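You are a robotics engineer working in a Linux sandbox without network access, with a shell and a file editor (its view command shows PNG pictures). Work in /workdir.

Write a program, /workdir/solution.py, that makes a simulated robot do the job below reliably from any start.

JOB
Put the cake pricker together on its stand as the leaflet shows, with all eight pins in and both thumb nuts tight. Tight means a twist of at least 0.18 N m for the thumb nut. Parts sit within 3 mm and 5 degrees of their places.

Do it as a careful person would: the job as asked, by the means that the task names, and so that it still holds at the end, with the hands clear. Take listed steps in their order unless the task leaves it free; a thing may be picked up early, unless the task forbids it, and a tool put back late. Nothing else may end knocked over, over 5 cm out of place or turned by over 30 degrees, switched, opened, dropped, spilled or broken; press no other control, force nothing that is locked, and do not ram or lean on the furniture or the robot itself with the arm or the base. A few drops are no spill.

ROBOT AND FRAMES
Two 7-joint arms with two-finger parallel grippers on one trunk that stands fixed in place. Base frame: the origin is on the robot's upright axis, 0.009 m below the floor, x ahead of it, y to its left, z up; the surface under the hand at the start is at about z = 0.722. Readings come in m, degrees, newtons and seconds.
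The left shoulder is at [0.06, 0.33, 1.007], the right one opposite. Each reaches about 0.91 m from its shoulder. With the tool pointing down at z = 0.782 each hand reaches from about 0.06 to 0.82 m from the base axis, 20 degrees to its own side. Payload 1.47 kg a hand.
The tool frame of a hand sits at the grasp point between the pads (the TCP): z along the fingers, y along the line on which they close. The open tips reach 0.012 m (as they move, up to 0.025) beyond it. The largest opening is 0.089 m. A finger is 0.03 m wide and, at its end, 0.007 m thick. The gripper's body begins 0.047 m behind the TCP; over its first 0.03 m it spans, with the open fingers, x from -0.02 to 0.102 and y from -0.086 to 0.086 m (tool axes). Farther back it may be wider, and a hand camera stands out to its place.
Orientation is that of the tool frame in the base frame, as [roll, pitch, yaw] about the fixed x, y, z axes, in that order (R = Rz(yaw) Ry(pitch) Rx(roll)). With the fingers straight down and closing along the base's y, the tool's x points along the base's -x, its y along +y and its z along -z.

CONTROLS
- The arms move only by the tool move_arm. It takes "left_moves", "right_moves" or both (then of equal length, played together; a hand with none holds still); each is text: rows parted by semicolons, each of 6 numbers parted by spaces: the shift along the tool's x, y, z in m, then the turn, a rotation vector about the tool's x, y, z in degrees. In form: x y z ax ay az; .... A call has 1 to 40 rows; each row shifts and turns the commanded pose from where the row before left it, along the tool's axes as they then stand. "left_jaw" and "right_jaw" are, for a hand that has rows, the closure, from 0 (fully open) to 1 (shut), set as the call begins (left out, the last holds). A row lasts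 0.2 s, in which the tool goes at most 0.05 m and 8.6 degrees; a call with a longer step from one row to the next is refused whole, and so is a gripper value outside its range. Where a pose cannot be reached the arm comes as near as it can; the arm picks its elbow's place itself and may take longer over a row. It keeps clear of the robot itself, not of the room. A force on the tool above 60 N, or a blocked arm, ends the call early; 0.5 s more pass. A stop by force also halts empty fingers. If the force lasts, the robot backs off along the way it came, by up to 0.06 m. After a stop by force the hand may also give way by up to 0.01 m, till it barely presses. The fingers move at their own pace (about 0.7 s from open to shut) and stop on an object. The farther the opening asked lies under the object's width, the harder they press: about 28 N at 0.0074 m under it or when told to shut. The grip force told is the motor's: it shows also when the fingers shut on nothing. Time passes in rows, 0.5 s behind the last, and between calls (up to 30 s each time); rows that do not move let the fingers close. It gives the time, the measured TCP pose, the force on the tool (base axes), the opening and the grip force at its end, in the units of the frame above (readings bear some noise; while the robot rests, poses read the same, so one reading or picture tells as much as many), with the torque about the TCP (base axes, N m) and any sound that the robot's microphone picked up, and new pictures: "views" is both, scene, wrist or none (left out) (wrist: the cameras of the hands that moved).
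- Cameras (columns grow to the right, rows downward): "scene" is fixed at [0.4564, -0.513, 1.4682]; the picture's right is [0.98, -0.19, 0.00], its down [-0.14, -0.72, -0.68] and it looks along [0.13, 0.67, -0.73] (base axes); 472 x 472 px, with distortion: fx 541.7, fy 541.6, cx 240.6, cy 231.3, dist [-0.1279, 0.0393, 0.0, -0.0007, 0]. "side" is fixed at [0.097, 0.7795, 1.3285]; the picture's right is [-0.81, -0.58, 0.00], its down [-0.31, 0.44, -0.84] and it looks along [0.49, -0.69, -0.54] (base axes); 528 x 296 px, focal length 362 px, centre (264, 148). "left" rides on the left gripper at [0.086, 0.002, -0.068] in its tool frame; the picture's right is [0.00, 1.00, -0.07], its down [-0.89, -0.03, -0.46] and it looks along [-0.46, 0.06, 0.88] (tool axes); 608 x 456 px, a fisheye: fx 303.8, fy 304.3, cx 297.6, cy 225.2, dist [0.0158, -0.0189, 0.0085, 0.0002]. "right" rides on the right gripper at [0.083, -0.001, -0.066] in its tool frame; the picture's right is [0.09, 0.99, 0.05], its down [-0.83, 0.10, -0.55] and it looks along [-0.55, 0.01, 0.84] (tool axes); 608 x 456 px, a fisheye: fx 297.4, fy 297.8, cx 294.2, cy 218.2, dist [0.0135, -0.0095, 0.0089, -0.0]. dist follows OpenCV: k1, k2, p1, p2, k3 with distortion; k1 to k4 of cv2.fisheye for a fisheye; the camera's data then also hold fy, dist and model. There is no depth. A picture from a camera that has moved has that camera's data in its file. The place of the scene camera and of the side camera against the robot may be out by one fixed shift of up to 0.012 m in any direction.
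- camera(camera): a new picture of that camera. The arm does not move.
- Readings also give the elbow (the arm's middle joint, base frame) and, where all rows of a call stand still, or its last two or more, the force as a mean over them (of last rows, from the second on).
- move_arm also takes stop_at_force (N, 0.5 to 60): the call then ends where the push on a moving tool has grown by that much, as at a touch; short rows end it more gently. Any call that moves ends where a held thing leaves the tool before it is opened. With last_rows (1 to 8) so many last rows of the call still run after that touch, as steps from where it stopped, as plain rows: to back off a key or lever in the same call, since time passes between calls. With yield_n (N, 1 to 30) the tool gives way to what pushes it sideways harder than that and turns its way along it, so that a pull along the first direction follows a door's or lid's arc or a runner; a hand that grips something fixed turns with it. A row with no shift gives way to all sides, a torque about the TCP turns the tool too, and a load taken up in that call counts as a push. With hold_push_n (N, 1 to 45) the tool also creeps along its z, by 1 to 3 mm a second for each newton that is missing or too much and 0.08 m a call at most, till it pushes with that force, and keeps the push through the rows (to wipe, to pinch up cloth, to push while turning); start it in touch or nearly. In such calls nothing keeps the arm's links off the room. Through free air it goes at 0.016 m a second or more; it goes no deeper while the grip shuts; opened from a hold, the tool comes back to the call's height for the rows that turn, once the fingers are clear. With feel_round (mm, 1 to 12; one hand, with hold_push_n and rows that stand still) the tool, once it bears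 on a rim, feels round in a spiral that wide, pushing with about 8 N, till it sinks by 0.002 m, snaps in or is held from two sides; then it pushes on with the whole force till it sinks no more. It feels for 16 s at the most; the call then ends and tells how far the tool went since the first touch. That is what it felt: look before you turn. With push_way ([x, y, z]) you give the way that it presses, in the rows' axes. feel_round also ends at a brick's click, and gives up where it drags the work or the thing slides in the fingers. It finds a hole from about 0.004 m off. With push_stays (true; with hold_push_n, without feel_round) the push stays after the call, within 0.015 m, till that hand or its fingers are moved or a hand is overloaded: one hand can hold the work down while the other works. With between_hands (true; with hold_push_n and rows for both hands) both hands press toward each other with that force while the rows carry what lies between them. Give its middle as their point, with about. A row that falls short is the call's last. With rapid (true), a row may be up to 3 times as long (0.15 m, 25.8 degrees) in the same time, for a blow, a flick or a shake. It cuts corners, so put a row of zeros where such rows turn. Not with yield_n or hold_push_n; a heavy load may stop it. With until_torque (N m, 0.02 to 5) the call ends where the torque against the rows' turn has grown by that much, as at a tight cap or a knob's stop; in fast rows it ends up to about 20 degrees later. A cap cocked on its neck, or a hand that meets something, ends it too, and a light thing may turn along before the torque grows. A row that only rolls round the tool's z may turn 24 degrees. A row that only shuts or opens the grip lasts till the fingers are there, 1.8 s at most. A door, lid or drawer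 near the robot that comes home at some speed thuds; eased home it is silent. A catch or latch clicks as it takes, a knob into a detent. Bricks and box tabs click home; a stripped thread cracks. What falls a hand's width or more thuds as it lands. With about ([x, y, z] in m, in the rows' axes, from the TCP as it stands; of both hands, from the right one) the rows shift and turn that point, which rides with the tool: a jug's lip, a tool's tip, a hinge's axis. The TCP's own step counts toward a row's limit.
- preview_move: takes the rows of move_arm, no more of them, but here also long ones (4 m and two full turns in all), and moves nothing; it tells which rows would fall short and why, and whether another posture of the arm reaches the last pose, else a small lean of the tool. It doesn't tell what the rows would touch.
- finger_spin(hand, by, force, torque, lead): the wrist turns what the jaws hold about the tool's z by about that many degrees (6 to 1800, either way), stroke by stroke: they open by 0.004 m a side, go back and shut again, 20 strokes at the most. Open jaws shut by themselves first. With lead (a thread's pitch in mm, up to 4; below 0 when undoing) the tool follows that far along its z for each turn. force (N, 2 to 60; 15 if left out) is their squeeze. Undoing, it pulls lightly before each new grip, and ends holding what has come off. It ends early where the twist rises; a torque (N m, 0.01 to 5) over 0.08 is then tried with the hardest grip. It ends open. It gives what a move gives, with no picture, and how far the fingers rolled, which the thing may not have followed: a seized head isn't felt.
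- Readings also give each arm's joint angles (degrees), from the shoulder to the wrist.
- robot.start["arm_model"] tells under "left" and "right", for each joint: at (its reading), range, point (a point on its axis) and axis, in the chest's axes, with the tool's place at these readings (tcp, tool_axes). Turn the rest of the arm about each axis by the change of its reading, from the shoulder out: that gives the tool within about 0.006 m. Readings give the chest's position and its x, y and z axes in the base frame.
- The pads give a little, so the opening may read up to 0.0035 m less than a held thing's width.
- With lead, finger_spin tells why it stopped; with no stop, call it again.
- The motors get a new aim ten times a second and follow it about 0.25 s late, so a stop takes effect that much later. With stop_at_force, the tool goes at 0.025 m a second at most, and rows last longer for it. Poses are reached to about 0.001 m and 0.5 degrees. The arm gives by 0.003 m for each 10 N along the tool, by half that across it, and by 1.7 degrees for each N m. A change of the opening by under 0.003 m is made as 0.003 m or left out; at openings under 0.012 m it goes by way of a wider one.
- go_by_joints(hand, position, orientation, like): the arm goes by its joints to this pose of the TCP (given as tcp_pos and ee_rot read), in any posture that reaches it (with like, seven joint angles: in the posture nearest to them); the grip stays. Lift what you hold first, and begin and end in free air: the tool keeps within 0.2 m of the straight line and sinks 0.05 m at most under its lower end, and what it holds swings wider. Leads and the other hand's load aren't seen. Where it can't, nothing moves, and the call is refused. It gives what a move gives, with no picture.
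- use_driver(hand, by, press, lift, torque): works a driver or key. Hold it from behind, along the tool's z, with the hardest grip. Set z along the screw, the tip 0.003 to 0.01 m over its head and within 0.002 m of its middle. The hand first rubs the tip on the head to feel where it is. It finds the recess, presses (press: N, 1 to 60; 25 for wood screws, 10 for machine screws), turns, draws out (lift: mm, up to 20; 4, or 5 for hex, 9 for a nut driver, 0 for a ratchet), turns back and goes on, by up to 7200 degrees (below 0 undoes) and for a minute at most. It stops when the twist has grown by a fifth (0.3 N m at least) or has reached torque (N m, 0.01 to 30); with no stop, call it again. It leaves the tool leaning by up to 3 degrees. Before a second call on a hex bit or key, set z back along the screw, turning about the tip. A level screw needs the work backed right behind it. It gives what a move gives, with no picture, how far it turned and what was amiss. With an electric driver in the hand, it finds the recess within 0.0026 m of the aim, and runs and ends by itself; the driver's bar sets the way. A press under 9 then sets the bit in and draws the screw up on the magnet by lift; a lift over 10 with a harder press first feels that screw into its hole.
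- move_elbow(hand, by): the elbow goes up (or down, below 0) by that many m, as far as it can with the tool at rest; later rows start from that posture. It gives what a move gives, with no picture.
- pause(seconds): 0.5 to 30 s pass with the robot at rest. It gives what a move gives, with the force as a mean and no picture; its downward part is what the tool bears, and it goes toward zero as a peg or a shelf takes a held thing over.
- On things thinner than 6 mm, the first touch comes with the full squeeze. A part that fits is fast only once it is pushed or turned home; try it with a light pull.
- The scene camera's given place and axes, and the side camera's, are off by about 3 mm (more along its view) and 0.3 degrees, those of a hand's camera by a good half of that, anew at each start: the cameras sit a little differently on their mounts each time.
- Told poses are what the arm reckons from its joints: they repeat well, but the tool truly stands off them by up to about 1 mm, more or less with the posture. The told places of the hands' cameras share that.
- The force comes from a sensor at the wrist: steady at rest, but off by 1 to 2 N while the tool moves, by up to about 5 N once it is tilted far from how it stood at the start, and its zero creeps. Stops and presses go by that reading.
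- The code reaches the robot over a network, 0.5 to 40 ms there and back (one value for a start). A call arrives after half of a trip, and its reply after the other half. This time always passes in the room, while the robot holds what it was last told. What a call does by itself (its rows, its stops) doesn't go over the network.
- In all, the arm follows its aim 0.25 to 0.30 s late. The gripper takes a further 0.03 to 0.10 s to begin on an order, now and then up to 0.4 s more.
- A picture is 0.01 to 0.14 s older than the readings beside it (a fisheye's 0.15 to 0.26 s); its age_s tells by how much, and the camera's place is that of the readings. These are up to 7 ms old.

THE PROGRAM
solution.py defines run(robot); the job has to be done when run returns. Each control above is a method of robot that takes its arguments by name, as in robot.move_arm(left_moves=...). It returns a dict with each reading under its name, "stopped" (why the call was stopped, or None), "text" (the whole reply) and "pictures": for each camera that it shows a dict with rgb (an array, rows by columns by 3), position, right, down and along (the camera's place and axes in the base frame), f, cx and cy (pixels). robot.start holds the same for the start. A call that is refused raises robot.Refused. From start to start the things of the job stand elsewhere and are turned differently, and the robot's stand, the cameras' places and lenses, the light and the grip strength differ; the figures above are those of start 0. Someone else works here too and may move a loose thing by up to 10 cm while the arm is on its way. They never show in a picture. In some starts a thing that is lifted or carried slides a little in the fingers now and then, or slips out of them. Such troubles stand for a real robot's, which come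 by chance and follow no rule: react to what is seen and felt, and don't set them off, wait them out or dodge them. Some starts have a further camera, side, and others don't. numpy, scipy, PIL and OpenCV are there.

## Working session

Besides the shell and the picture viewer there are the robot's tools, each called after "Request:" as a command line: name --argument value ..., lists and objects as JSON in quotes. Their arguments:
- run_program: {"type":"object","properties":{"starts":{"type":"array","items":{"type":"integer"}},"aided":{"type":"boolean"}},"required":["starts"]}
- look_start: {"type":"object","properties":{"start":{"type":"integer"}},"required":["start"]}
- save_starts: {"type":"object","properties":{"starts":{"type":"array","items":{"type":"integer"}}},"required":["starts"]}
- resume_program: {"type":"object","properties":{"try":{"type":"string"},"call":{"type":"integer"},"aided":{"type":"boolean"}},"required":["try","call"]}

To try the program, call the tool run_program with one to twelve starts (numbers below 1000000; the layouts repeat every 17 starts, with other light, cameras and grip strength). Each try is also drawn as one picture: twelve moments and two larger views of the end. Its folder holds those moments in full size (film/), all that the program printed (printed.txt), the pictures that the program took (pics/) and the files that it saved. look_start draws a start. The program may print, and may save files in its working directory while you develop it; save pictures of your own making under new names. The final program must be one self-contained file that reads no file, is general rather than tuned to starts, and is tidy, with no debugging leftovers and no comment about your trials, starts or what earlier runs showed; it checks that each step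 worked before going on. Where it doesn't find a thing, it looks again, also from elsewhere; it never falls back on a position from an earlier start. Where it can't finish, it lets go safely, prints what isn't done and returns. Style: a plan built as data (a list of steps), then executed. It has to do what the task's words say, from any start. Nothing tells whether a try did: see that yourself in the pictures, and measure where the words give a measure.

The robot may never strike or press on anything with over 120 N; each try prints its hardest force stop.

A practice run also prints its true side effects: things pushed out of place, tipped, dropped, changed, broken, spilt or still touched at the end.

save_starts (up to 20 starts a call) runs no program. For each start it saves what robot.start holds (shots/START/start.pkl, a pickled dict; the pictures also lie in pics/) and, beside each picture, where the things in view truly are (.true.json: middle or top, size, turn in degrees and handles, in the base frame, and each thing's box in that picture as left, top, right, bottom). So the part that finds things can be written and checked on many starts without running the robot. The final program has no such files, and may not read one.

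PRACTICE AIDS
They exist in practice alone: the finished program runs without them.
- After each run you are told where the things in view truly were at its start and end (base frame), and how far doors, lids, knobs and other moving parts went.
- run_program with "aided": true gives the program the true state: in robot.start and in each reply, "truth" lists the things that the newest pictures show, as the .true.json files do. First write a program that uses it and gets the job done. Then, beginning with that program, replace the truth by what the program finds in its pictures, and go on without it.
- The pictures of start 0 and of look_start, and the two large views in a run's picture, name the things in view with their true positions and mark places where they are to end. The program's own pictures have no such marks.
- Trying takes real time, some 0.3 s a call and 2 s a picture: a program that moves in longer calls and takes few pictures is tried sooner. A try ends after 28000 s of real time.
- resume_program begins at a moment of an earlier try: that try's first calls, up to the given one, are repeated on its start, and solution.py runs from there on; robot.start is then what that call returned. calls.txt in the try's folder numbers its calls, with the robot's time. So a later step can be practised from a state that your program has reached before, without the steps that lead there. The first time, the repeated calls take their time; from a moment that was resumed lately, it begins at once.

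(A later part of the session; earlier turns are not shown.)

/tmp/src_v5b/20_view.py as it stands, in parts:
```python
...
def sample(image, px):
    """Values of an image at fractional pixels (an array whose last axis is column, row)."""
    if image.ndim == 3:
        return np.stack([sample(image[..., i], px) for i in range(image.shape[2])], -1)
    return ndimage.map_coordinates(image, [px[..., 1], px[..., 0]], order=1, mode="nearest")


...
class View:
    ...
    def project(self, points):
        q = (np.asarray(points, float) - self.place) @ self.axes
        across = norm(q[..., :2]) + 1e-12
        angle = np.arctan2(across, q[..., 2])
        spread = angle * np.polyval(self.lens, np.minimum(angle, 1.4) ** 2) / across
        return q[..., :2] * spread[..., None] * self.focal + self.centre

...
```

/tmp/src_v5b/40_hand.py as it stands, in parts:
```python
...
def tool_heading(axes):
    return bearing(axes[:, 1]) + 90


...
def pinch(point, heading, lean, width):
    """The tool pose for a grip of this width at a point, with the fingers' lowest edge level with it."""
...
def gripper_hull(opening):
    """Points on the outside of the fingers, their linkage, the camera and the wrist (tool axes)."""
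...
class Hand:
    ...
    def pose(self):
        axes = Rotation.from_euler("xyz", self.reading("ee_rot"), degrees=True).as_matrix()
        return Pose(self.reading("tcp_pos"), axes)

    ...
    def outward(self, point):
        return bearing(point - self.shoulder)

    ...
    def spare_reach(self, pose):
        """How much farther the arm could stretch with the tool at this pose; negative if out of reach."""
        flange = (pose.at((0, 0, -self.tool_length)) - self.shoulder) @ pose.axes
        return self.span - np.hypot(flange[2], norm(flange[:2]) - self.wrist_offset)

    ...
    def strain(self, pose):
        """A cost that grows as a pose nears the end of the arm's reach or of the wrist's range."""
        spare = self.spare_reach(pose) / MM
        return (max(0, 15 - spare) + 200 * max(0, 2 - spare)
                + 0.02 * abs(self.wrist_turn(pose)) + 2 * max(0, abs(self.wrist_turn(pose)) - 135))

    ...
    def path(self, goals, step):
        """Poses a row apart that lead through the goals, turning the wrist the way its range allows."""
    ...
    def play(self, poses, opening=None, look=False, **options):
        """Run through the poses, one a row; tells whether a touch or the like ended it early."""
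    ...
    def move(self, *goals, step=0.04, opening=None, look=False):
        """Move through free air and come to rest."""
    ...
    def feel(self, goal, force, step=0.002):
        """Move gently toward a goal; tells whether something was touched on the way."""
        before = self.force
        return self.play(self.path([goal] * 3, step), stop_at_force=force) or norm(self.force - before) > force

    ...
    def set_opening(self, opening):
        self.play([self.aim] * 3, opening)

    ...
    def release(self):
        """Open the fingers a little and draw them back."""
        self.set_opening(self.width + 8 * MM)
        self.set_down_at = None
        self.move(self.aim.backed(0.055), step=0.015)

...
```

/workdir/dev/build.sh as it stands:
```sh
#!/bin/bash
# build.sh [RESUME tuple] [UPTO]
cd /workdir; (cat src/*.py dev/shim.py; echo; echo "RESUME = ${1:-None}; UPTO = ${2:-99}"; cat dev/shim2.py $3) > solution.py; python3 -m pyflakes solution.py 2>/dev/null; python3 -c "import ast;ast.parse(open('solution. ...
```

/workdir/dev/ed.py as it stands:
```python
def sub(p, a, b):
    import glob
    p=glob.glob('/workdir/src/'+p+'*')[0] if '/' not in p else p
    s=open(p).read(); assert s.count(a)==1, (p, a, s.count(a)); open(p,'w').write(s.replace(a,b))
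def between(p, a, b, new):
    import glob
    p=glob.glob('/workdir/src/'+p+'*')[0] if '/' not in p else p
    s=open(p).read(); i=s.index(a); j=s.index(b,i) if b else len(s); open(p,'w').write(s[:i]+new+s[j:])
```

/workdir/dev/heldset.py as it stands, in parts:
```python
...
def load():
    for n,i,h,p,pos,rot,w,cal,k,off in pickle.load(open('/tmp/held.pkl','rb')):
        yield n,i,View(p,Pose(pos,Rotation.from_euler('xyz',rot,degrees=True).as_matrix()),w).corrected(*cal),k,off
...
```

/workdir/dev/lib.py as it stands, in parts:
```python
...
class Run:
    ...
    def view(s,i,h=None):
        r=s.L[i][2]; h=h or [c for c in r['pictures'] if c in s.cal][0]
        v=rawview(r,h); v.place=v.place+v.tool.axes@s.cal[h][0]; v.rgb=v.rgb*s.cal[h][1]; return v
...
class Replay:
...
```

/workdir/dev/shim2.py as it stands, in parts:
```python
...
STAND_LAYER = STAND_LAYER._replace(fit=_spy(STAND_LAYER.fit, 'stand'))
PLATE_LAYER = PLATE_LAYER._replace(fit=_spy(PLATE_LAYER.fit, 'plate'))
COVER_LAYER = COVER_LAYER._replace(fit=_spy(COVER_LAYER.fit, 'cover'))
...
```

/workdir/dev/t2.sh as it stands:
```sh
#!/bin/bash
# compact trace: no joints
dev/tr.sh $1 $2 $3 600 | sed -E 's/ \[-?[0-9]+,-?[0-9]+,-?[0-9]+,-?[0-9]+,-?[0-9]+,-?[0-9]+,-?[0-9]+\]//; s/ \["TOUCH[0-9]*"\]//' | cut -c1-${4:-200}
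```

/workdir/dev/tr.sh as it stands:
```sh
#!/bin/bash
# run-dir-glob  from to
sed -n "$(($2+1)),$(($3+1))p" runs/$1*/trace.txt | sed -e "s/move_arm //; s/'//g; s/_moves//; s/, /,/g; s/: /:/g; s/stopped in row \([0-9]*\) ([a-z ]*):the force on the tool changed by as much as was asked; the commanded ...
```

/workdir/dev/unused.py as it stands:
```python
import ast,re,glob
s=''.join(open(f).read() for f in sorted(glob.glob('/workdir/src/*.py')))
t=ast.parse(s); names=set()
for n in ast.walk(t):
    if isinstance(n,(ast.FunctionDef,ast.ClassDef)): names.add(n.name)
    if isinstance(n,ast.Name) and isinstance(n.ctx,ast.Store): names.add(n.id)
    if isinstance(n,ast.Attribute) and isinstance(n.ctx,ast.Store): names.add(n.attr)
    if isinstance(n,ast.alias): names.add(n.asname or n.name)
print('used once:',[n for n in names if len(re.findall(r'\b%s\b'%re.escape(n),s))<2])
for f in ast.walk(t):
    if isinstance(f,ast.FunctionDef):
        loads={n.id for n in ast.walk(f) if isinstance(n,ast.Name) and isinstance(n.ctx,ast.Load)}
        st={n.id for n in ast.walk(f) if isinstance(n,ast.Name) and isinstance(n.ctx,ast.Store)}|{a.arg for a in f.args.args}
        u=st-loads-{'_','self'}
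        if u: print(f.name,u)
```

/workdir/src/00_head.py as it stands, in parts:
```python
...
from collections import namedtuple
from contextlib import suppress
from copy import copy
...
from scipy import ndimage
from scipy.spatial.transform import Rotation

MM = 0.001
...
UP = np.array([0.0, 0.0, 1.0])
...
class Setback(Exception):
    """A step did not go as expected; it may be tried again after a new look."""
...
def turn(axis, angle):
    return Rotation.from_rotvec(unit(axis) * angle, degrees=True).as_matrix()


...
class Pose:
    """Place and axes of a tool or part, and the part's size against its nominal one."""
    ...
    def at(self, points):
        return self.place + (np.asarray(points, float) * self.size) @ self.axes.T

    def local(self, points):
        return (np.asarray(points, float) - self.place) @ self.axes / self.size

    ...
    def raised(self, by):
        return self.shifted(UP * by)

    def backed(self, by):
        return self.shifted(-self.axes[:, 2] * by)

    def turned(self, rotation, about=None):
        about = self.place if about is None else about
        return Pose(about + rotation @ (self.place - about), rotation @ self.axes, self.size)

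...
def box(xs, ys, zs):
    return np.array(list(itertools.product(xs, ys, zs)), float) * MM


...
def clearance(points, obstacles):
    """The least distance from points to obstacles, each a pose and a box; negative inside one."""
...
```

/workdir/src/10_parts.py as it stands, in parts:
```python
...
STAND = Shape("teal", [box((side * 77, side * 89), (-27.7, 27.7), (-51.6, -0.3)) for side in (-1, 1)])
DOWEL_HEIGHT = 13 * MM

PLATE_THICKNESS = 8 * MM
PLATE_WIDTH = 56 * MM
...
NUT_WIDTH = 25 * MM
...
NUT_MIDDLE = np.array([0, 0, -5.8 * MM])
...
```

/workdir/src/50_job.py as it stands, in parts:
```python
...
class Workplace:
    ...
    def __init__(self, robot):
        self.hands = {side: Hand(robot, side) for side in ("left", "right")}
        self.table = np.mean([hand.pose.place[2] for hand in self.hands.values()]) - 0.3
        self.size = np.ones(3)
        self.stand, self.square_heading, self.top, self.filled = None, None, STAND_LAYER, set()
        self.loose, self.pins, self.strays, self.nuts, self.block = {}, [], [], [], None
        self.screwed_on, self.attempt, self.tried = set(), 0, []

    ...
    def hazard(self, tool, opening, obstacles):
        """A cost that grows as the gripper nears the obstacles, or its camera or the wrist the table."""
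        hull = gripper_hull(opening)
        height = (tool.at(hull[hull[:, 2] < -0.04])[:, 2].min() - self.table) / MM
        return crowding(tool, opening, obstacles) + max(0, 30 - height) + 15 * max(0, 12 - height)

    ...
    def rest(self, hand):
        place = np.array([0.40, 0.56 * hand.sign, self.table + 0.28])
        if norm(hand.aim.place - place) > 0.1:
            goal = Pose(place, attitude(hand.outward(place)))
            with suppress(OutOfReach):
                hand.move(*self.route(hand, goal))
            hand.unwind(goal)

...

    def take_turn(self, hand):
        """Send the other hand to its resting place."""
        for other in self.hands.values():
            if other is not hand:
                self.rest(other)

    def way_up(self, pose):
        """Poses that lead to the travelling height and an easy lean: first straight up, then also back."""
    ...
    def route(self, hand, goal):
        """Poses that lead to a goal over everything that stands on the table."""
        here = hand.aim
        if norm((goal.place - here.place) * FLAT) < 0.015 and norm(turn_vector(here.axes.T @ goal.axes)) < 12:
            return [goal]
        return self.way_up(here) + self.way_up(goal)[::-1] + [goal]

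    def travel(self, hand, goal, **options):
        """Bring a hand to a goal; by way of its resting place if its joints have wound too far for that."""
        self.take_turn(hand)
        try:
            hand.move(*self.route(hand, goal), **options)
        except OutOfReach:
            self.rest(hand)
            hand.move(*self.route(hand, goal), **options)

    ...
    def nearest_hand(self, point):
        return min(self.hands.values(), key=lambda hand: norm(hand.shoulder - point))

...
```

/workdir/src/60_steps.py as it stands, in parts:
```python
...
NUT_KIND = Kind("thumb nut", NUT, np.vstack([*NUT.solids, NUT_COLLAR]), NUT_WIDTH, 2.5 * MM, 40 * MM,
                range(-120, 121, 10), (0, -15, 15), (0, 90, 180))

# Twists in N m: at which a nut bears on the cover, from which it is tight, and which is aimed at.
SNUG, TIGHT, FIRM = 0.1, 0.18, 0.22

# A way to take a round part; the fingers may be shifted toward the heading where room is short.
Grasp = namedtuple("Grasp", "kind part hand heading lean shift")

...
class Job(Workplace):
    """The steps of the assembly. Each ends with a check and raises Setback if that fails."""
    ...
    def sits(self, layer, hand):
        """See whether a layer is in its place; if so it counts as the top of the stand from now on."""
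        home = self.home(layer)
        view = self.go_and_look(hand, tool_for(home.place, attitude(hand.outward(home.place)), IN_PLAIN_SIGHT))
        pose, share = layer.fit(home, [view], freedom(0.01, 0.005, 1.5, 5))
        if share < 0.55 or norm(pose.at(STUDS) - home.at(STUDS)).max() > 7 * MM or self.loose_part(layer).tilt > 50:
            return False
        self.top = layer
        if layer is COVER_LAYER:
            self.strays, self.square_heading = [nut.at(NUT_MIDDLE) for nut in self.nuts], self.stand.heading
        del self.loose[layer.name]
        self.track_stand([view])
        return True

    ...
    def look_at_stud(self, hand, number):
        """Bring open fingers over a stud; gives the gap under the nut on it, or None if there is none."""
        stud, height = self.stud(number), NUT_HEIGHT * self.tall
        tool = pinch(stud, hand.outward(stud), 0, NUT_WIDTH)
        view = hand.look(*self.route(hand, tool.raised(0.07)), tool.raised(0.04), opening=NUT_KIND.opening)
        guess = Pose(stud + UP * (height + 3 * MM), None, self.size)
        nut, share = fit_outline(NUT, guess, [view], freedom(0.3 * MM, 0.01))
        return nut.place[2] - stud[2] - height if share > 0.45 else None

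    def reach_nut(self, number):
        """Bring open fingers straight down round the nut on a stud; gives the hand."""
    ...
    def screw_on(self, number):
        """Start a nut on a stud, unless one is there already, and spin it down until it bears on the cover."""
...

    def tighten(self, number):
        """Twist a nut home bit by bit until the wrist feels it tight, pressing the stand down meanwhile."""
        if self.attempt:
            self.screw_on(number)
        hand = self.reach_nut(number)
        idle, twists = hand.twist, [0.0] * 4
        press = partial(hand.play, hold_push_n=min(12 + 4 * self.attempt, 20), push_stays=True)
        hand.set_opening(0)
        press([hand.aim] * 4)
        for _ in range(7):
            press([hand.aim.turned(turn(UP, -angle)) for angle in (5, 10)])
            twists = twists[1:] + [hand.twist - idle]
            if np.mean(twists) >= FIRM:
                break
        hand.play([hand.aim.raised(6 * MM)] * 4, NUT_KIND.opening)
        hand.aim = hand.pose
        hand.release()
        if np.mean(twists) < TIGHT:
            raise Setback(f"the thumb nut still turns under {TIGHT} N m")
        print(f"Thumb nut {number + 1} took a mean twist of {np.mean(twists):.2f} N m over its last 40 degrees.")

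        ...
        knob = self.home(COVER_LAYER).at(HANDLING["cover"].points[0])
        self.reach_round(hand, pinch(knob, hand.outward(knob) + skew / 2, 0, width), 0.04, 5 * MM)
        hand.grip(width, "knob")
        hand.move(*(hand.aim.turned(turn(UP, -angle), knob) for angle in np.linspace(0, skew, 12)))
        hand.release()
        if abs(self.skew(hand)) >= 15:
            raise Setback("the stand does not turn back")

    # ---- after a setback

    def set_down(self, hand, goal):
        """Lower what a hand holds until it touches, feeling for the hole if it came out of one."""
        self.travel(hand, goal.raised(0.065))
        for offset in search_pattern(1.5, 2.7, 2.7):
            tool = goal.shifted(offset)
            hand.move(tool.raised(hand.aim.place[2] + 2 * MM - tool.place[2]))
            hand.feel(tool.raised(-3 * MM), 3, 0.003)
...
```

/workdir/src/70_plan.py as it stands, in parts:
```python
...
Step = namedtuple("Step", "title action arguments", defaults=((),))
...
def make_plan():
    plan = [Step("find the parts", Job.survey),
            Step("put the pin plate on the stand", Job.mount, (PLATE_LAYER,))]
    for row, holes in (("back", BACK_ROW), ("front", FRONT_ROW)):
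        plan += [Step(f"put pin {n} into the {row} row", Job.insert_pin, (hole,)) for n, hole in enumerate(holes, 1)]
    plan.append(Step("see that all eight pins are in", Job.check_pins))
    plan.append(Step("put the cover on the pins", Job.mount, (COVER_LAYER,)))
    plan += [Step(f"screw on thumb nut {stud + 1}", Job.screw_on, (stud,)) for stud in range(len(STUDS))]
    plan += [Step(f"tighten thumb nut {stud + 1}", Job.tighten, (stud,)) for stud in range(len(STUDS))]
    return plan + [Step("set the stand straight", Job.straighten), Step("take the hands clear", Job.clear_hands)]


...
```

```bash
cd /workdir; grep "track_stand\|STEP\|FAILED" runs/047_start16/notes.txt | awk '$1>155' | sed -E 's/ +/ /g; s/track_stand //' | cut -c1-80; python3 - <<'EOF'
import re,numpy as np
for l in open('/workdir/runs/047_start16/trace.txt'):
    if 'hold_push_n' in l or 'finger_spin' in l:
        k=int(l.split()[0]); rest=l[l.index('}')+1:]
        v=[np.array(eval(x)) for x in re.findall(r'\[[-\d., e]+\]',rest)[:4]]
        w=float(re.findall(r'\] ([\d.]+) [\d.]+ \[',rest)[0])
        print(k,'spin' if 'spin' in l else '',np.round(v[0]*1000,1),'%.0f'%v[1][2],v[2][2],v[3][2],w, l[-110:].strip() if 'spin' in l else '')
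EOF
```

```text
162 plate [623.7 78.7 843.5] y75.45 t0.0 d [0.2 0. 0.4] q1.00
164 FAILED put the cover on the pins
178 plate [624. 79.7 843.3] y75.68 t0.0 d [ 0.3 1. -0.1] q1.00
185 plate [623.7 78.7 843.5] y75.41 t0.0 d [-0.3 -1. 0.1] q1.00
187 FAILED put the cover on the pins
200 plate [624.3 79.3 843.7] y75.96 t0.0 d [0.6 0.6 0.2] q1.00
207 plate [624. 78.4 843. ] y75.47 t0.0 d [-0.4 -0.9 -0.7] q1.00
212 cover [624.4 77.6 857.9] y75.34 t0.0 d [ 0.5 -0.8 -0.1] q0.99
212 STEP 12 screw on thumb nut 1
233 cover [624.7 77.7 858.4] y75.44 t0.0 d [0.2 0.1 0.5] q0.99
250 cover [624.6 78.2 858.2] y75.02 t0.0 d [-0. 0.6 -0.2] q0.89
258 STEP 13 screw on thumb nut 2
274 cover [626.2 80.3 858.4] y76.17 t0.0 d [1.6 2. 0.1] q0.93
288 cover [626.3 79.5 858.6] y75.11 t0.0 d [ 0.2 -0.8 0.2] q0.84
296 STEP 14 tighten thumb nut 1
297 cover [628.4 81.9 858.5] y73.48 t0.0 d [ 2.1 2.4 -0.1] q0.85
311 STEP 15 tighten thumb nut 2
312 cover [618.8 84.7 858.6] y65.88 t0.0 d [-9.7 2.8 0.1] q0.06
313 cover [593.2 108. 857.4] y32.54 t0.0 d [ 0.1 -0.9 -0.5] q0.88
314 cover [592.4 109. 857.3] y32.38 t0.0 d [-0.8 0.9 -0.1] q0.81
329 FAILED tighten thumb nut 2
340 cover [598. 98.7 857.3] y31.91 t0.0 d [ 5.6 -10.3 -0. ] q0.11
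342 cover [605.8 78.9 858.1] y8.35 t0.0 d [-0.1 -0.9 0.5] q0.82
344 cover [605.8 78.8 858.2] y8.38 t0.0 d [-0. -0. 0.] q0.82
351 cover [606.7 71.5 857.8] y1.41 t0.0 d [ 1. -7.3 -0.3] q0.91
367 FAILED tighten thumb nut 2
377 cover [609.3 66.8 858.1] y2.96 t0.0 d [ 2.6 -4.7 0.3] q0.11
378 cover [604.4 40.6 858.3] y150.87 t0.0 d [-0.2 0. 0.1] q0.93
380 cover [604.6 40.4 858.4] y150.84 t0.0 d [ 0.2 -0.2 0.1] q0.92
387 cover [605.4 40.5 858.4] y149.76 t0.0 d [ 0.7 0.1 -0.1] q0.92
400 STEP 16 set the stand straight
401 cover [611.6 45.3 858.3] y145.58 t0.0 d [ 6.2 4.8 -0. ] q0.10
408 cover [624.1 58.1 858.2] y127.18 t0.0 d [0. 0. 0.] q0.00
408 STEP 17 take the hands clear
254 spin [641.1 143.7 892.5] 162 -0.4 0.0 0.036 -0.4] [-0.13, 0.05, 0.0] 0.036 0.1 [-10, 37, 37, 86, -24, 66, -167]  ['fingers rolled: 1080.0', 'strokes: 7']
255 spin [641.5 147.2 890. ] 171 0.0 -0.01 0.036 .0] [-0.13, 0.07, -0.01] 0.036 0.0 [-10, 36, 35, 87, -21, 64, -159]  ['fingers rolled: 1070.0', 'strokes: 7']
256 spin [640.6 147.5 890.4] -54 -0.2 -0.01 0.0367 d for ['fingers rolled: 440.0', 'strokes: 5', 'stopped: the twist at the wrist rose to the torque asked for']
292 spin [608.5  15.7 891.3] 149 -0.3 -0.02 0.0374 0.3] [-0.11, 0.11, -0.02] 0.0374 0.1 [2, 43, 41, 78, -28, 69, -166]  ['fingers rolled: 1080.0', 'strokes: 7']
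293 spin [608.   16.3 889.9] 158 -0.5 -0.02 0.0371 0.5] [-0.16, 0.13, -0.02] 0.0371 0.0 [4, 42, 38, 78, -26, 70, -158]  ['fingers rolled: 1070.0', 'strokes: 7']
294 spin [608.4  17.8 889.4] -59 -0.1 -0.02 0.036 d for ['fingers rolled: 440.0', 'strokes: 5', 'stopped: the twist at the wrist rose to the torque asked for']
302  [649.2 146.2 888. ] -18 12.6 -0.06 0.0241 
303  [650.4 145.7 886.7] -27 9.3 0.17 0.0245 
304  [650.3 145.4 885.4] -37 8.5 0.22 0.0245 
305  [650.1 145.6 883.6] -47 8.2 0.18 0.0245 
306  [650.4 145.2 883.3] -57 11.2 0.2 0.0248 
307  [650.8 144.4 883.2] -67 12.3 0.25 0.0248 
319  [536.2  71.8 885.9] -28 11.3 0.05 0.0252 
320  [536.7  71.9 885.5] -38 10.2 0.16 0.0252 
321  [536.8  72.2 884.3] -48 9.4 0.16 0.0252 
322  [536.9  72.3 882.7] -58 9.0 0.17 0.0256 
323  [536.8  72.1 882.5] -68 11.5 0.23 0.0256 
324  [537.4  72.2 882.6] -78 12.3 0.16 0.0256 
325  [538.4  72.4 882.7] -88 11.0 0.14 0.0252 
326  [537.4  71.3 882.9] -98 12.2 0.04 0.0248 
348 spin [539.1  69.4 887.6] -31 -0.5 -0.02 0.0385 ked for ['fingers rolled: 2.0', 'strokes: 2', 'stopped: the twist at the wrist rose to the torque asked for']
356  [541.3  68.4 886.6] -28 15.3 0.08 0.0248 
357  [542.7  68.9 883.7] -38 12.6 0.17 0.0252 
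358  [543.3  68.8 883. ] -48 15.2 0.1 0.0256 
359  [543.2  68.4 883. ] -58 16.0 0.19 0.0256 
360  [543.2  67.9 882.9] -68 16.1 0.2 0.0256 
361  [542.8  66.  883. ] -79 15.5 0.02 0.0248 
362  [543.4  66.9 882.9] -88 17.5 0.19 0.0241 
363  [543.1  67.5 883.1] -98 16.8 0.18 0.0238 
384 spin [663.8   8.  886.9] -29 -0.5 -0.02 0.036 ked for ['fingers rolled: 1.0', 'strokes: 2', 'stopped: the twist at the wrist rose to the torque asked for']
392  [665.    5.7 887.5] -28 18.2 -0.1 0.0241 
393  [665.6   3.9 885. ] -38 15.8 0.24 0.0245 
394  [665.1   3.9 883. ] -48 17.8 0.29 0.0248 
395  [664.9   3.1 883.2] -58 20.3 0.25 0.0252 
396  [664.9   3.2 883.1] -68 20.1 0.25 0.0256 
```

```bash
cd /workdir; sed -n 1,60p dev/lib.py | cut -c1-170 | grep -n "def \|class \|import" ; cat > /tmp/foot.py <<'EOF'
import sys,pickle,re; sys.path.insert(0,'/workdir/dev')
from lib import *
import glob
exec(''.join(open(f).read() for f in sorted(glob.glob('/workdir/src/*.py'))))
ims=[]
for r in ('14','16','35','38','39','15'):
    d,h=pickle.load(open(f'/workdir/runs/047_start{r}/state1.pkl','rb'))
    st=Pose(*d['stand'][1:])
    k=[int(l.split()[0]) for l in open(f'/workdir/runs/047_start{r}/notes.txt') if 'STEP 1 ' in l][0]
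    v=Run('47_'+r).view(k)
    xs,ys=np.meshgrid(np.arange(110,-110,-0.5),np.arange(-65,65,0.5))
    P=st.at(np.stack([xs,ys,xs*0-52],-1)*MM)
    im=np.ascontiguousarray(sample(v.rgb,v.project(P)).clip(0,255).astype(np.uint8))
    for y in (42,50):
        for x in range(-80,81,20): cv2.circle(im,(int((110-x)*2),int((y+65)*2)),1,(255,0,0) if y==42 else (0,0,255),-1)
    ims.append(im); print(r,k,np.round(st.size,3))
cv2.imwrite('/tmp/m.png',np.vstack([np.hstack(ims[:3]),np.hstack(ims[3:])])[...,::-1])
EOF
python3 /tmp/foot.py
```

```text
1:import sys,glob,pickle,json,time
3:from cam import readlog
6:def rawview(r,h): return View(r['pictures'][h],Pose(r[h+'_tcp_pos'],Rotation.from_euler('xyz',r[h+'_ee_rot'],degrees=True).as_matrix()),r[h+'_width'])
7:class Run:
8:    def __init__(s,name):
13:    def view(s,i,h=None):
16:def truth(s,name):
23:def scales(s):
26:def draw(v,items=(),K=2):
31:class Done(BaseException): pass
32:class Replay:
33:    class Refused(Exception): pass
34:    def __init__(s,name,upto=10**9): s.L=readlog(name); s.start=s.L[0][2]; s.n=0; s.upto=min(upto,len(s.L)-1)
35:    def __getattr__(s,name):
36:        def call(**a):
14 9 [1.02 1.02 1.16]
16 11 [0.99 0.99 1.  ]
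35 11 [0.98 0.98 0.98]
38 11 [1.07 1.07 1.03]
39 12 [0.93 0.93 0.99]
15 19 [0.96 0.96 1.02]
```

View /tmp/m.png

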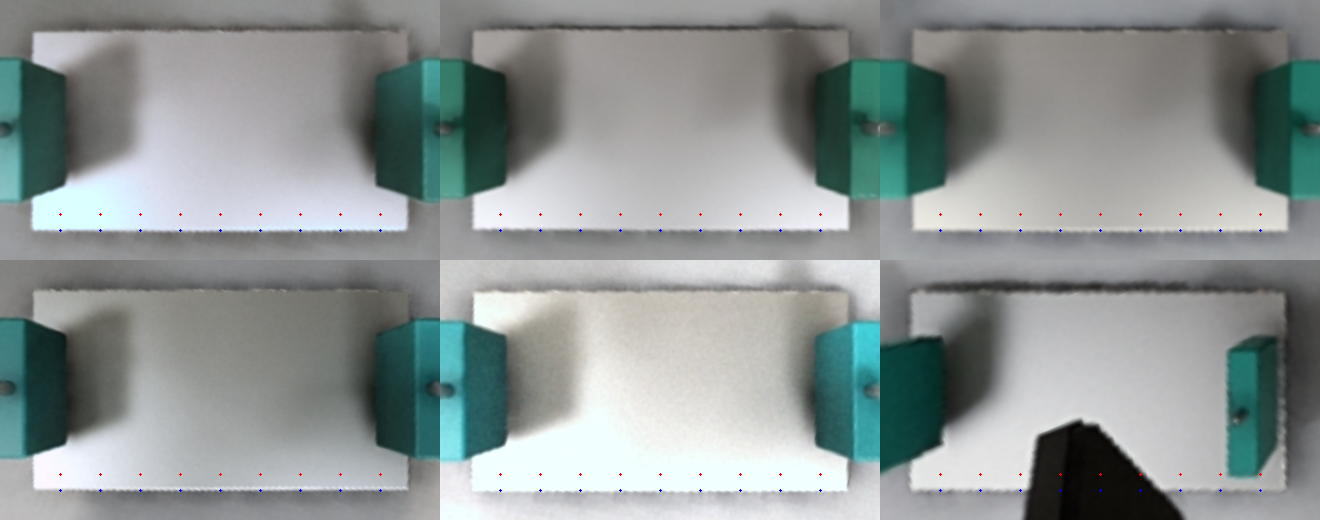

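```bash
cd /workdir; rm -rf /tmp/src_v6; cp -r src /tmp/src_v6; cd dev; python3 - <<'EOF'
from ed import *
sub('00','from contextlib import suppress','from contextlib import contextmanager, suppress')
sub('00','from scipy.spatial.transform','from scipy.spatial import KDTree\nfrom scipy.spatial.transform')
sub('10','DOWEL_HEIGHT = 13 * MM\n','DOWEL_HEIGHT = 13 * MM\nFOOT_LEDGE = box(range(-75, 76, 15), (40,), (-52,))\n')
sub('60','''            self.strays, self.square_heading = [nut.at(NUT_MIDDLE) for nut in self.nuts], self.stand.heading
''','''            self.strays = [nut.at(NUT_MIDDLE) for nut in self.nuts]
''')
sub('50','''        self.stand, self.square_heading, self.top, self.filled = None, None, STAND_LAYER, set()
''','''        self.stand, self.top, self.filled = None, STAND_LAYER, set()
''')
sub('70','Step("set the stand straight", Job.straighten), ','')
sub('50','''    def take_turn(self, hand):
        """Send the other hand to its resting place."""
        for other in self.hands.values():
            if other is not hand:
                self.rest(other)
''','''    def other_hand(self, hand):
        return next(other for other in self.hands.values() if other is not hand)
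''')
sub('50','        self.take_turn(hand)\n','        self.rest(self.other_hand(hand))\n')
sub('60','''# Twists in N m: at which a nut bears on the cover, from which it is tight, and which is aimed at.
SNUG, TIGHT, FIRM = 0.1, 0.18, 0.22
''','''# Twists in N m: at which a nut bears on the cover, from which it is tight, and which is aimed at.
SNUG, TIGHT, FIRM = 0.06, 0.18, 0.24
# The turns of the wrist in tightening, after each of which the twist is read.
WRENCHING = range(7, 78, 7)
''')
s=open('../src/60_steps.py').read()
a=s.index('    def tighten(self, number):'); b=s.index('    # ---- after a setback')
s=s[:a]+'''    def steadying_pose(self, hand, worker):
        """A pose with the shut fingers on the stand's foot, clear of the hand that is about to turn a nut."""
        hull, obstacles, options = gripper_hull(NUT_KIND.opening), self.obstacles(), []
        swept = KDTree(np.vstack([worker.aim.turned(turn(UP, -angle)).at(hull) for angle in WRENCHING[::2]]))
        for point, swing, lean in itertools.product(self.stand.at(FOOT_LEDGE), range(-30, 31, 15), range(44, 69, 6)):
            tool = pinch(point, hand.outward(point) + swing, lean, 0)
            way = [tool.raised(0.01), tool.backed(0.1), *self.way_up(tool.backed(0.1))]
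            gap = swept.query([pose.at(gripper_hull(0)) for pose in way], distance_upper_bound=0.06)[0].min()
            cost = hand.strain(tool) + self.hazard(tool.backed(0.012), 0, obstacles) + 2 * max(0, 60 - gap / MM)
            options.append((cost + 0.3 * abs(swing) + 0.2 * lean, tool))
        return sorted(options, key=lambda option: option[0])[3 * self.attempt][1]

    @contextmanager
    def steadied(self, worker):
        """Keep the stand from turning along by pressing its foot down with the other hand."""
        hand = self.other_hand(worker)
        tool = self.steadying_pose(hand, worker).raised(8 * MM)
        try:
            hand.move(*self.route(hand, tool.backed(0.1)), opening=0)
            if hand.feel(tool, 5, 0.005) or not hand.feel(tool.raised(-0.02), 3):
                raise Setback(f"the {hand.side} fingers did not come down on the stand's foot")
            hand.play([hand.aim] * 5, hold_push_n=20, push_way=(-UP @ tool.axes).tolist(), push_stays=True)
            yield
        finally:
            hand.play([hand.aim.raised(0.012)] * 4)
            hand.aim = hand.pose
            hand.move(hand.aim.backed(0.1))
            self.rest(hand)

    def tighten(self, number):
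        """Twist a nut home bit by bit until the wrist feels it tight."""
        if self.attempt:
            self.screw_on(number)
        hand = self.reach_nut(number)
        idle, begin, twists = hand.twist, hand.aim, [0.0] * 4
        hand.set_opening(0)
        with self.steadied(hand):
            for angle in WRENCHING:
                hand.play([begin.turned(turn(UP, -angle))] * 2)
                twists = twists[1:] + [hand.twist - idle]
                if np.mean(twists) >= FIRM:
                    break
            hand.set_opening(NUT_KIND.opening)
        hand.release()
        if np.mean(twists) < TIGHT:
            raise Setback(f"the thumb nut still turns under {TIGHT} N m")
        print(f"Thumb nut {number + 1} took a twist of {np.mean(twists):.2f} N m, at most {max(twists):.2f} N m.")

'''+s[b:]
open('../src/60_steps.py','w').write(s)
EOF
cd ..; python3 dev/unused.py; cat > /tmp/st.py <<'EOF'
import sys,pickle,re,time; sys.path.insert(0,'/workdir/dev')
from lib import *
import glob
exec(''.join(open(f).read() for f in sorted(glob.glob('/workdir/src/*.py'))))
def back(x):
    if isinstance(x, tuple) and x and isinstance(x[0], str) and x[0] == 'POSE': return Pose(*x[1:])
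    if isinstance(x, tuple) and x and isinstance(x[0], str) and x[0] == 'LAYER': return [l for l in (STAND_LAYER, PLATE_LAYER, COVER_LAYER) if l.name == x[1]][0]
    if isinstance(x, dict): return {a: back(b) for a, b in x.items()}
    if isinstance(x, (list, tuple)): return type(x)(back(b) for b in x)
    return x
def load(run,k):
    j=Job(Replay(run)); d,h=pickle.load(open(f'/workdir/runs/{run}/state{k}.pkl','rb')); j.__dict__.update(back(d))
    for s,(m,g) in h.items(): j.hands[s].mount,j.hands[s].gains=m,g
    return j
if __name__=='__main__':
  for d in sorted(glob.glob('/workdir/runs/04[57]_start*')):
    run=d.split('/')[-1]; j=load(run,14); j.attempt=0; out=[]
    for n in (0,1):
        stud=j.stud(n); w=j.nearest_hand(stud); h=j.other_hand(w)
        w.aim=pinch(stud,w.outward(stud),0,NUT_WIDTH).raised(0.0035)
        t0=time.time(); tool=j.steadying_pose(h,w); t0=time.time()-t0
        sw=KDTree(np.vstack([w.aim.turned(turn(UP,-a)).at(gripper_hull(0.04)) for a in range(0,78,7)]))
        way=[tool.raised(.01),tool.backed(.1),*j.way_up(tool.backed(.1))]
        out.append('%s x%4.0f h%3.0f l%2.0f spare%4.0f clr%3.0f gaps%s %.1fs'%(h.side[0],1000*j.stand.local(tool.at((-.015,0,.025)))[0],tool_heading(tool.axes),180-tool.tilt,1000*h.spare_reach(tool),1000*clearance(tool.backed(.012).at(gripper_hull(0)),j.obstacles()),[int(1000*sw.query(p.at(gripper_hull(0)))[0].min()) for p in way[::3]],t0))
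    print(run[9:].rjust(2),' | '.join(out))
EOF
python3 /tmp/st.py
```

```text
used once: []Traceback (most recent call last):
  File "/tmp/st.py", line 17, in <module>
    run=d.split('/')[-1]; j=load(run,14); j.attempt=0; out=[]
                            ~~~~^^^^^^^^
  File "/tmp/st.py", line 12, in load
    j=Job(Replay(run)); d,h=pickle.load(open(f'/workdir/runs/{run}/state{k}.pkl','rb')); j.__dict__.update(back(d))
          ~~~~~~^^^^^
  File "/workdir/dev/lib.py", line 34, in __init__
    def __init__(s,name,upto=10**9): s.L=readlog(name); s.start=s.L[0][2]; s.n=0; s.upto=min(upto,len(s.L)-1)
                                         ~~~~~~~^^^^^^
  File "/workdir/dev/cam.py", line 30, in readlog
    if not d.startswith('runs'): d=glob.glob('runs/%03d_start%s'%(int(d.split('_')[0]),d.split('_')[1]) if '_' in d else f'runs/{int(d):03d}_*')[0]
                                   ~~~~~~~~~~~~~~~~~~~~~~~~~~~~~~~~~~~~~~~~~~~~~~~~~~~~~~~~~~~~~~~~~~~~~~~~~~~~~~~~~~~~~~~~~~~~~~~~~~~~~~~~~~~~~^^^
IndexError: list index out of range
```

```bash
cd /workdir; sed -i "s|Replay(run)|Replay('runs/'+run)|" /tmp/st.py; cp /tmp/st.py dev/st.py; python3 /tmp/st.py
```

```text
12 r x -75 h 52 l68 spare 181 clr  5 gaps[40, 132] 0.8s | r x  75 h 17 l56 spare 105 clr  5 gaps[60, 75] 1.1s
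13 r x -75 h 42 l68 spare  74 clr  5 gaps[66, 133] 0.8s | r x  45 h 17 l68 spare   3 clr  5 gaps[42, 52] 1.1s
27 r x -75 h 38 l62 spare 176 clr  4 gaps[58, 142] 0.8s | r x  75 h 15 l62 spare  67 clr  6 gaps[49, 54] 1.2s
 9 r x -75 h 33 l56 spare 241 clr  4 gaps[61, 155] 0.8s | r x  75 h  8 l62 spare  96 clr  5 gaps[42, 35] 1.2s
14 r x -75 h 38 l62 spare 209 clr  5 gaps[57, 156] 0.7s | r x  75 h 17 l56 spare  85 clr  6 gaps[63, 76] 1.1s
15 r x -75 h 29 l68 spare 178 clr  4 gaps[66, 143] 0.8s | l x  75 h-47 l62 spare 205 clr  5 gaps[61, 134] 0.8s
16 r x -75 h 34 l62 spare 270 clr  4 gaps[59, 148] 0.8s | r x  75 h 12 l62 spare 146 clr  6 gaps[55, 54] 1.2s
34 r x -75 h 35 l68 spare 176 clr  5 gaps[62, 139] 0.7s | r x  75 h 14 l56 spare  82 clr  5 gaps[58, 65] 1.2s
35 r x -75 h 38 l62 spare 177 clr  4 gaps[54, 141] 0.8s | r x  75 h 16 l62 spare  75 clr  6 gaps[56, 62] 1.2s
36 r x -75 h 42 l68 spare 158 clr  4 gaps[61, 140] 0.7s | r x  75 h 20 l56 spare  66 clr  5 gaps[54, 62] 1.1s
37 r x -75 h 37 l62 spare 180 clr  5 gaps[63, 152] 0.9s | r x  75 h 15 l56 spare  51 clr  6 gaps[55, 64] 1.3s
38 r x -75 h 37 l62 spare 191 clr  5 gaps[54, 147] 0.8s | r x  75 h 31 l62 spare  95 clr  5 gaps[71, 60] 1.2s
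39 r x -75 h 45 l68 spare  75 clr  5 gaps[60, 133] 0.8s | r x  60 h 21 l68 spare   3 clr  5 gaps[59, 69] 1.2s
40 r x -75 h 29 l68 spare 261 clr  5 gaps[39, 124] 0.9s | l x  75 h-22 l62 spare 320 clr  5 gaps[61, 129] 0.8s
```

```bash
cd /workdir/dev; python3 - <<'EOF'
from ed import *
sub('60','tool = pinch(stud, hand.outward(stud), 0, NUT_WIDTH)','tool = pinch(stud, 20, 0, NUT_WIDTH)')
sub('60','range(44, 69, 6)','range(47, 63, 5)')
EOF
cd ..; sed -i 's/pinch(stud,w.outward(stud),0/pinch(stud,20,0/' dev/st.py; python3 dev/st.py | cut -c1-130; grep "STEP 1[2-6]" runs/047_start16/notes.txt runs/047_start39/notes.txt runs/047_start40/notes.txt; dev/build.sh "('047_start16',12)" 99
```

```text
12 r x -75 h 52 l62 spare 179 clr  4 gaps[56, 128] 0.7s | r x  75 h 17 l62 spare 109 clr  6 gaps[41, 82] 0.9s
13 r x -75 h 42 l62 spare  80 clr  4 gaps[55, 128] 0.7s | r x -15 h 15 l62 spare  38 clr  6 gaps[5, 44] 1.1s
27 r x -75 h 38 l62 spare 176 clr  4 gaps[67, 142] 0.7s | r x  75 h 15 l62 spare  67 clr  6 gaps[42, 54] 1.1s
 9 r x -75 h 33 l57 spare 241 clr  4 gaps[68, 157] 0.7s | r x  75 h  8 l62 spare  96 clr  5 gaps[38, 35] 1.0s
14 r x -75 h 38 l62 spare 209 clr  5 gaps[73, 156] 0.7s | r x  75 h 17 l62 spare  92 clr  5 gaps[55, 80] 1.0s
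15 r x -75 h 29 l62 spare 186 clr  4 gaps[64, 139] 0.7s | l x  75 h-47 l62 spare 205 clr  5 gaps[61, 134] 0.8s
16 r x -60 h 35 l62 spare 260 clr  6 gaps[59, 138] 0.7s | r x  75 h 12 l57 spare 142 clr  6 gaps[46, 50] 1.0s
34 r x -75 h 35 l62 spare 184 clr  5 gaps[66, 135] 0.7s | r x  75 h 14 l62 spare  87 clr  6 gaps[49, 71] 1.0s
35 r x -75 h 38 l62 spare 177 clr  4 gaps[67, 141] 0.7s | r x  75 h 16 l57 spare  72 clr  6 gaps[45, 57] 1.0s
36 r x -75 h 42 l62 spare 160 clr  5 gaps[63, 137] 0.7s | r x  75 h 20 l62 spare  70 clr  6 gaps[44, 68] 1.0s
37 r x -60 h 38 l62 spare 170 clr  5 gaps[60, 142] 0.7s | r x  75 h 15 l62 spare  58 clr  5 gaps[51, 69] 1.0s
38 r x -75 h 37 l62 spare 191 clr  5 gaps[76, 147] 0.7s | r x  75 h 16 l57 spare  76 clr  6 gaps[60, 83] 0.9s
39 r x -75 h 45 l62 spare  81 clr  5 gaps[56, 129] 0.7s | r x  75 h 37 l62 spare   2 clr  6 gaps[36, 47] 1.0s
40 r x -75 h 29 l62 spare 267 clr  6 gaps[58, 121] 0.7s | l x  75 h-22 l62 spare 320 clr  5 gaps[61, 129] 0.7s
runs/047_start16/notes.txt:212 STEP 12 screw on thumb nut 1
runs/047_start16/notes.txt:258 STEP 13 screw on thumb nut 2
runs/047_start16/notes.txt:296 STEP 14 tighten thumb nut 1
runs/047_start16/notes.txt:311 STEP 15 tighten thumb nut 2
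runs/047_start16/notes.txt:400 STEP 16 set the stand straight
runs/047_start39/notes.txt:148 STEP 12 screw on thumb nut 1
runs/047_start39/notes.txt:205 STEP 13 screw on thumb nut 2
runs/047_start39/notes.txt:250 STEP 14 tighten thumb nut 1
runs/047_start39/notes.txt:263 STEP 15 tighten thumb nut 2
runs/047_start39/notes.txt:277 STEP 16 set the stand straight
runs/047_start40/notes.txt:167 STEP 12 screw on thumb nut 1
runs/047_start40/notes.txt:264 STEP 13 screw on thumb nut 2
runs/047_start40/notes.txt:303 STEP 14 tighten thumb nut 1
runs/047_start40/notes.txt:318 STEP 15 tighten thumb nut 2
runs/047_start40/notes.txt:332 STEP 16 set the stand straight
```

Request:
resume_program --try "047_start16" --call 212

```text
start 16: the program ran to its end; ended at 1418 s after 242 calls; force stops 0; side effects: none; picture: runs/048_start16/film.png
truly, at the start (base frame, m): pricker stand middle [0.622, 0.081, 0.811], turned -104.0 degrees; pin plate middle [0.596, 0.361, 0.813], turned 81.0 degrees; pricker pin middle [0.64, -0.104, 0.815], turned 120.0 degrees; pricker pin middle [0.634, -0.143, 0.815], turned 174.0 degrees; pricker pin middle [0.628, -0.182, 0.815], turned -99.0 degrees; pricker pin middle [0.623, -0.222, 0.815], turned -98.0 degrees; pricker pin middle [0.591, -0.096, 0.815], turned -33.0 degrees; pricker pin middle [0.585, -0.136, 0.815], turned -3.0 degrees; pricker pin middle [0.579, -0.175, 0.815], turned 79.0 degrees; pricker pin middle [0.574, -0.236, 0.813], turned -29.0 degrees; pricker cover middle [0.692, 0.378, 0.82], turned 96.0 degrees; thumb nut middle [0.724, -0.013, 0.784], turned -98.0 degrees; thumb nut middle [0.844, -0.208, 0.784], turned -100.0 degrees; pin board middle [0.602, -0.158, 0.805], turned -98.0 degrees
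truly, at the end (base frame, m): pricker stand middle [0.633, 0.074, 0.811], turned -110.0 degrees; pin plate middle [0.633, 0.074, 0.85], turned -110.0 degrees; pricker cover middle [0.633, 0.073, 0.875], turned 70.0 degrees; thumb nut middle [0.656, 0.137, 0.865], turned 150.0 degrees; thumb nut middle [0.61, 0.01, 0.865], turned 146.0 degrees; plate board middle [0.66, 0.373, 0.787], turned -87.0 degrees
Thumb nut 1 took a twist of 0.27 N m, at most 0.40 N m.
Could not tighten thumb nut 2: the right hand did not reach its pose.
   (call 112)
Could not tighten thumb nut 2: the right hand did not reach its pose.
   (call 146)
Could not tighten thumb nut 2: the right hand did not reach its pose.
   (call 178)
Thumb nut 2 took a twist of 0.27 N m, at most 0.32 N m.
The cake pricker is put together.
```

```bash
cd /workdir; grep finger_spin runs/048_start16/trace.txt | sed -E 's/\{.*\] [0-9.]+ [0-9.]+ \[[-0-9, ]*\]//' | cut -c1-140; grep "track_stand\|STEP\|FAILED" runs/048_start16/notes.txt | sed -E 's/ +/ /g; s/track_stand //' | cut -c1-60 | tr '\n' ';'; echo; dev/t2.sh 048_start16 83 101 130 | sed 's/push_way:[^]]*\]//'; dev/tr.sh 048_start16 105 112 330
```

```text
38 finger_spin   ['fingers rolled: 1080.0', 'strokes: 7']
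39 finger_spin   ['fingers rolled: 930.0', 'strokes: 6']
40 finger_spin  the twist at the wrist rose to the torque asked for ['fingers rolled: 568.0', 'strokes: 6', 'stopped: the twist at the wrist
75 finger_spin   ['fingers rolled: 1080.0', 'strokes: 7']
76 finger_spin   ['fingers rolled: 940.0', 'strokes: 6']
77 finger_spin  the twist at the wrist rose to the torque asked for ['fingers rolled: 568.0', 'strokes: 6', 'stopped: the twist at the wrist
132 finger_spin  the twist at the wrist rose to the torque asked for ['fingers rolled: 2.0', 'strokes: 2', 'stopped: the twist at the wrist 
164 finger_spin  the twist at the wrist rose to the torque asked for ['fingers rolled: 2.0', 'strokes: 2', 'stopped: the twist at the wrist 
211 finger_spin  the twist at the wrist rose to the torque asked for ['fingers rolled: 2.0', 'strokes: 2', 'stopped: the twist at the wrist 
0 STEP 12 screw on thumb nut 1;17 cover [624.7 77.7 858.3] y75.45 t0.0 d [0.2 0.1 0.3] q0.9;34 cover [624.1 77.9 858.3] y74.96 t0.0 d [-0.6 0.2 0. ] q0.;42 STEP 13 screw on thumb nut 2;57 cover [623.9 79. 858.6] y75.19 t0.0 d [-0.2 1.1 0.3] q0.9;71 cover [625.5 78.9 858.4] y75.62 t0.0 d [ 1.6 -0.1 -0.2] q;79 STEP 14 tighten thumb nut 1;80 cover [626.5 80.2 858.5] y73.75 t0.0 d [1. 1.3 0.1] q0.82;100 STEP 15 tighten thumb nut 2;101 cover [627.3 80.5 858.4] y72.91 t0.0 d [ 0.8 0.3 -0.1] q;112 FAILED tighten thumb nut 2;124 cover [627.6 80.5 857. ] y73.25 t0.0 d [ 0.3 0. -1.3] q0;126 cover [627.2 80. 857.8] y73.29 t0.0 d [-0.4 -0.6 0.8] q0;128 cover [627.4 79.6 858.2] y73.25 t0.0 d [ 0.2 -0.4 0.4] q;135 cover [630.8 77.8 858.6] y70.96 t0.0 d [ 3.3 -1.8 0.4] q;146 FAILED tighten thumb nut 2;157 cover [630.8 77.8 857.1] y71.49 t0.0 d [ 0.1 0. -1.4] q0;158 cover [630.9 77.3 857.7] y71.29 t0.0 d [ 0. -0.5 0.5] q0;160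 cover [630.8 77.2 858. ] y71.41 t0.0 d [-0.1 -0.1 0.3] q;167 cover [633.3 75.2 858.3] y69.77 t0.0 d [ 2.5 -2. 0.3] q0;178 FAILED tighten thumb nut 2;188 cover [633.2 75.4 857.4] y70.24 t0.0 d [-0.1 0.3 -0.9] q;196 cover [633.2 75.6 857. ] y70.20 t0.0 d [-0. 0.2 -0.3] q0;204 cover [633.3 75.6 857.1] y70.33 t0.0 d [ 0.1 -0. 0.1] q0;205 cover [632.8 74.7 857.7] y70.11 t0.0 d [-0.5 -0.9 0.6] q;207 cover [633.3 74.5 858. ] y70.08 t0.0 d [ 0.5 -0.2 0.3] q;214 cover [633.3 73.3 858.2] y70.57 t0.0 d [-0. -1.2 0.2] q0;240 STEP 16 take the hands clear;
83 {left:8,saf:3} 1027.2 [0.645,0.145,0.888] [-179.9,0.0,20.1] [0.7,0.8,-0.2] [-0.13,0.11,-0.02] 0.0396 0.2  
84 {left:3,left_jaw:1.0} 1028.5 [0.6451,0.145,0.8881] [-179.9,0.0,20.1] [0.9,0.9,-0.1] [-0.03,0.1,0.02] 0.0248 27.2  
85 {right:21,right_jaw:1.0} 1033.9 [0.4864,-0.0268,0.8614] [179.3,-61.6,36.1] [-0.8,-0.5,0.3] [-0.01,-0.05,-0.01] 0.0 21.0  
86 {right:23,saf:5} 1039.0 [0.559,0.0248,0.8137] [-179.8,-61.8,35.3] [-1.0,-0.4,-0.1] [0.02,-0.11,-0.04] 0.0 21.6  
87 {right:13,saf:3} 1040.5 [0.5591,0.0247,0.8092] [-179.8,-61.8,35.3] [-0.8,-0.7,0.7] [0.0,-0.05,-0.01] 0.0 22.1 TOUCH5
88 {right:5,hold_push_n:20,,push_stays:True} 1042.0 [0.559
89 {left:2} 1043.0 [0.6453,0.1455,0.8886] [-179.5,-0.4,13.3] [3.2,2.5,-0.5] [-0.05,-0.03,0.08] 0.0241 28.1  
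90 {left:2} 1043.9 [0.6454,0.1455,0.8885] [-179.5,-0.4,6.7] [3.4,2.7,-0.4] [-0.02,-0.03,0.23] 0.0241 28.2  
91 {left:2} 1044.8 [0.6463,0.1455,0.8886] [-179.7,-0.4,-0.4] [3.0,2.6,-0.1] [-0.12,0.03,0.31] 0.0245 27.9  
92 {left:2} 1045.8 [0.6461,0.1456,0.888] [-179.9,-0.3,-7.1] [3.7,1.4,-0.2] [-0.08,-0.05,0.38] 0.0245 28.1  
93 {left:3,left_jaw:0.551} 1047.1 [0.6449,0.1449,0.8885] [-179.8,0.0,-7.8] [0.6,0.9,-0.2] [-0.13,0.09,-0.02] 0.0403 0.1  
94 {right:4} 1048.5 [0.5596,0.0257,0.8092] [-179.9,-62.2,35.4] [0.7,0.7,3.0] [0.07,-0.15,-0.01] 0.0 21.7  
95 {right:5} 1050.0 [0.4872,-0.0262,0.8541] [-179.9,-61.9,35.4] [-0.5,-0.4,-0.1] [0.02,-0.07,0.0] 0.0 21.6  
96 {right:21} 1054.8 [0.4001,-0.5592,1.0596] [179.6,-0.2,-34.1] [-0.3,0.0,-0.4] [0.0,-0.01,-0.04] 0.0 22.0  
97 {right:3} 1055.9 [0.4002,-0.5599,1.0567] [-180.0,0.1,-34.1] [0.3,-0.3,-0.2] [0.05,0.06,-0.03] 0.0 21.4  
98 move_elbow {hand:right,by:0.3} 1057.1 [0.4003,-0.5598,1.0565] [-180.0,0.1,-34.0] [-0.3,-0.1,-0.5] [0.02,-0.03,-0.03] 0.0 21.4  
99 {left:3,left_jaw:0.457} 1058.4 [0.6451,0.1455,0.8882] [-179.8,0.1,-7.8] [0.7,0.9,-0.3] [-0.14,0.11,-0.02] 0.0482 0.1  
100 {left:6} 1060.2 [0.645,0.1453,0.9433] [-179.8,0.0,-7.8] [0.7,0.8,-0.4] [-0.13,0.1,-0.01] 0.0482 0.0  
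101 {left:8,left_jaw:0.551,V} 1062.3 [0.5905,0.0956,0.9761] [-180.0,0.0,-23.5] [0.5,0.8,-0.4] [-0.12,0.08,-0.02] 0.0403 0.0  
105 {left:3,left_jaw:1.0} 1070.2 [0.608,0.0159,0.8887] [-179.9,0.0,20.0] [1.0,0.8,-0.3] [-0.05,0.1,-0.05] 0.0241 27.8 [28,36,2,80,-1,64,51]  
106 {right:25,right_jaw:1.0} 1074.8 [0.4515,0.0007,0.9927] [-179.6,-32.3,3.0] [-0.5,-0.3,-0.2] [0.03,-0.07,0.0] 0.0 21.4 [6,-9,39,130,-27,35,62]  [right hand out of reach,approached as far as the arm can:row 15 (row 15:the arm would meet the other arm; short by 0.017 m and 1.0 degrees)]
107 {right:7,right_jaw:1.0} 1075.5 [0.4526,0.0016,0.9928] [-179.6,-32.3,3.0] [-0.5,-0.3,-0.4] [0.04,-0.09,0.0] 0.0 21.2 [6,-9,39,130,-27,35,62]  [right hand out of reach,approached as far as the arm can:row 1 (row 1:the arm would meet the other arm; short by 0.038 m and 5.0 degrees)]
108 {right:7,right_jaw:1.0} 1076.3 [0.4526,0.0015,0.9928] [-179.6,-32.3,3.0] [-0.5,-0.3,-0.5] [0.03,-0.1,-0.01] 0.0 21.6 [6,-9,39,130,-27,35,62]  [right hand out of reach,approached as far as the arm can:row 1 (row 1:the arm would meet the other arm; short by 0.039 m and 5.0 degrees)]
109 {right:4} 1077.0 [0.4526,0.0015,0.9928] [-179.6,-32.3,3.0] [-0.4,-0.3,-0.4] [0.03,-0.08,0.0] 0.0 21.5 [6,-9,39,130,-27,35,62]  [right hand out of reach,approached as far as the arm can:row 1 (row 1:the arm would meet the other arm; short by 0.012 m and 0.0 degrees)]
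110 {right:5} 1078.6 [0.3985,-0.0016,1.0763] [-179.6,-32.3,3.0] [-0.2,-0.2,-0.3] [0.02,-0.04,-0.01] 0.0 21.2 [13,-23,35,127,-13,49,52]  
111 {right:16} 1082.3 [0.3985,-0.5598,1.0583] [179.8,0.0,-34.1] [0.0,-0.4,-0.6] [0.06,0.03,-0.04] 0.0 21.7 [-6,-15,-25,116,-7,78,6]  
112 move_elbow {hand:right,by:0.3} 1083.2 [0.3985,-0.5595,1.0584] [179.8,0.0,-34.1] [0.1,-0.3,-0.5] [0.04,0.03,-0.04] 0.0 21.1 [-6,-15,-25,116,-7,78,6]  [right hand out of reach,approached as far as the arm can:row 1]
```

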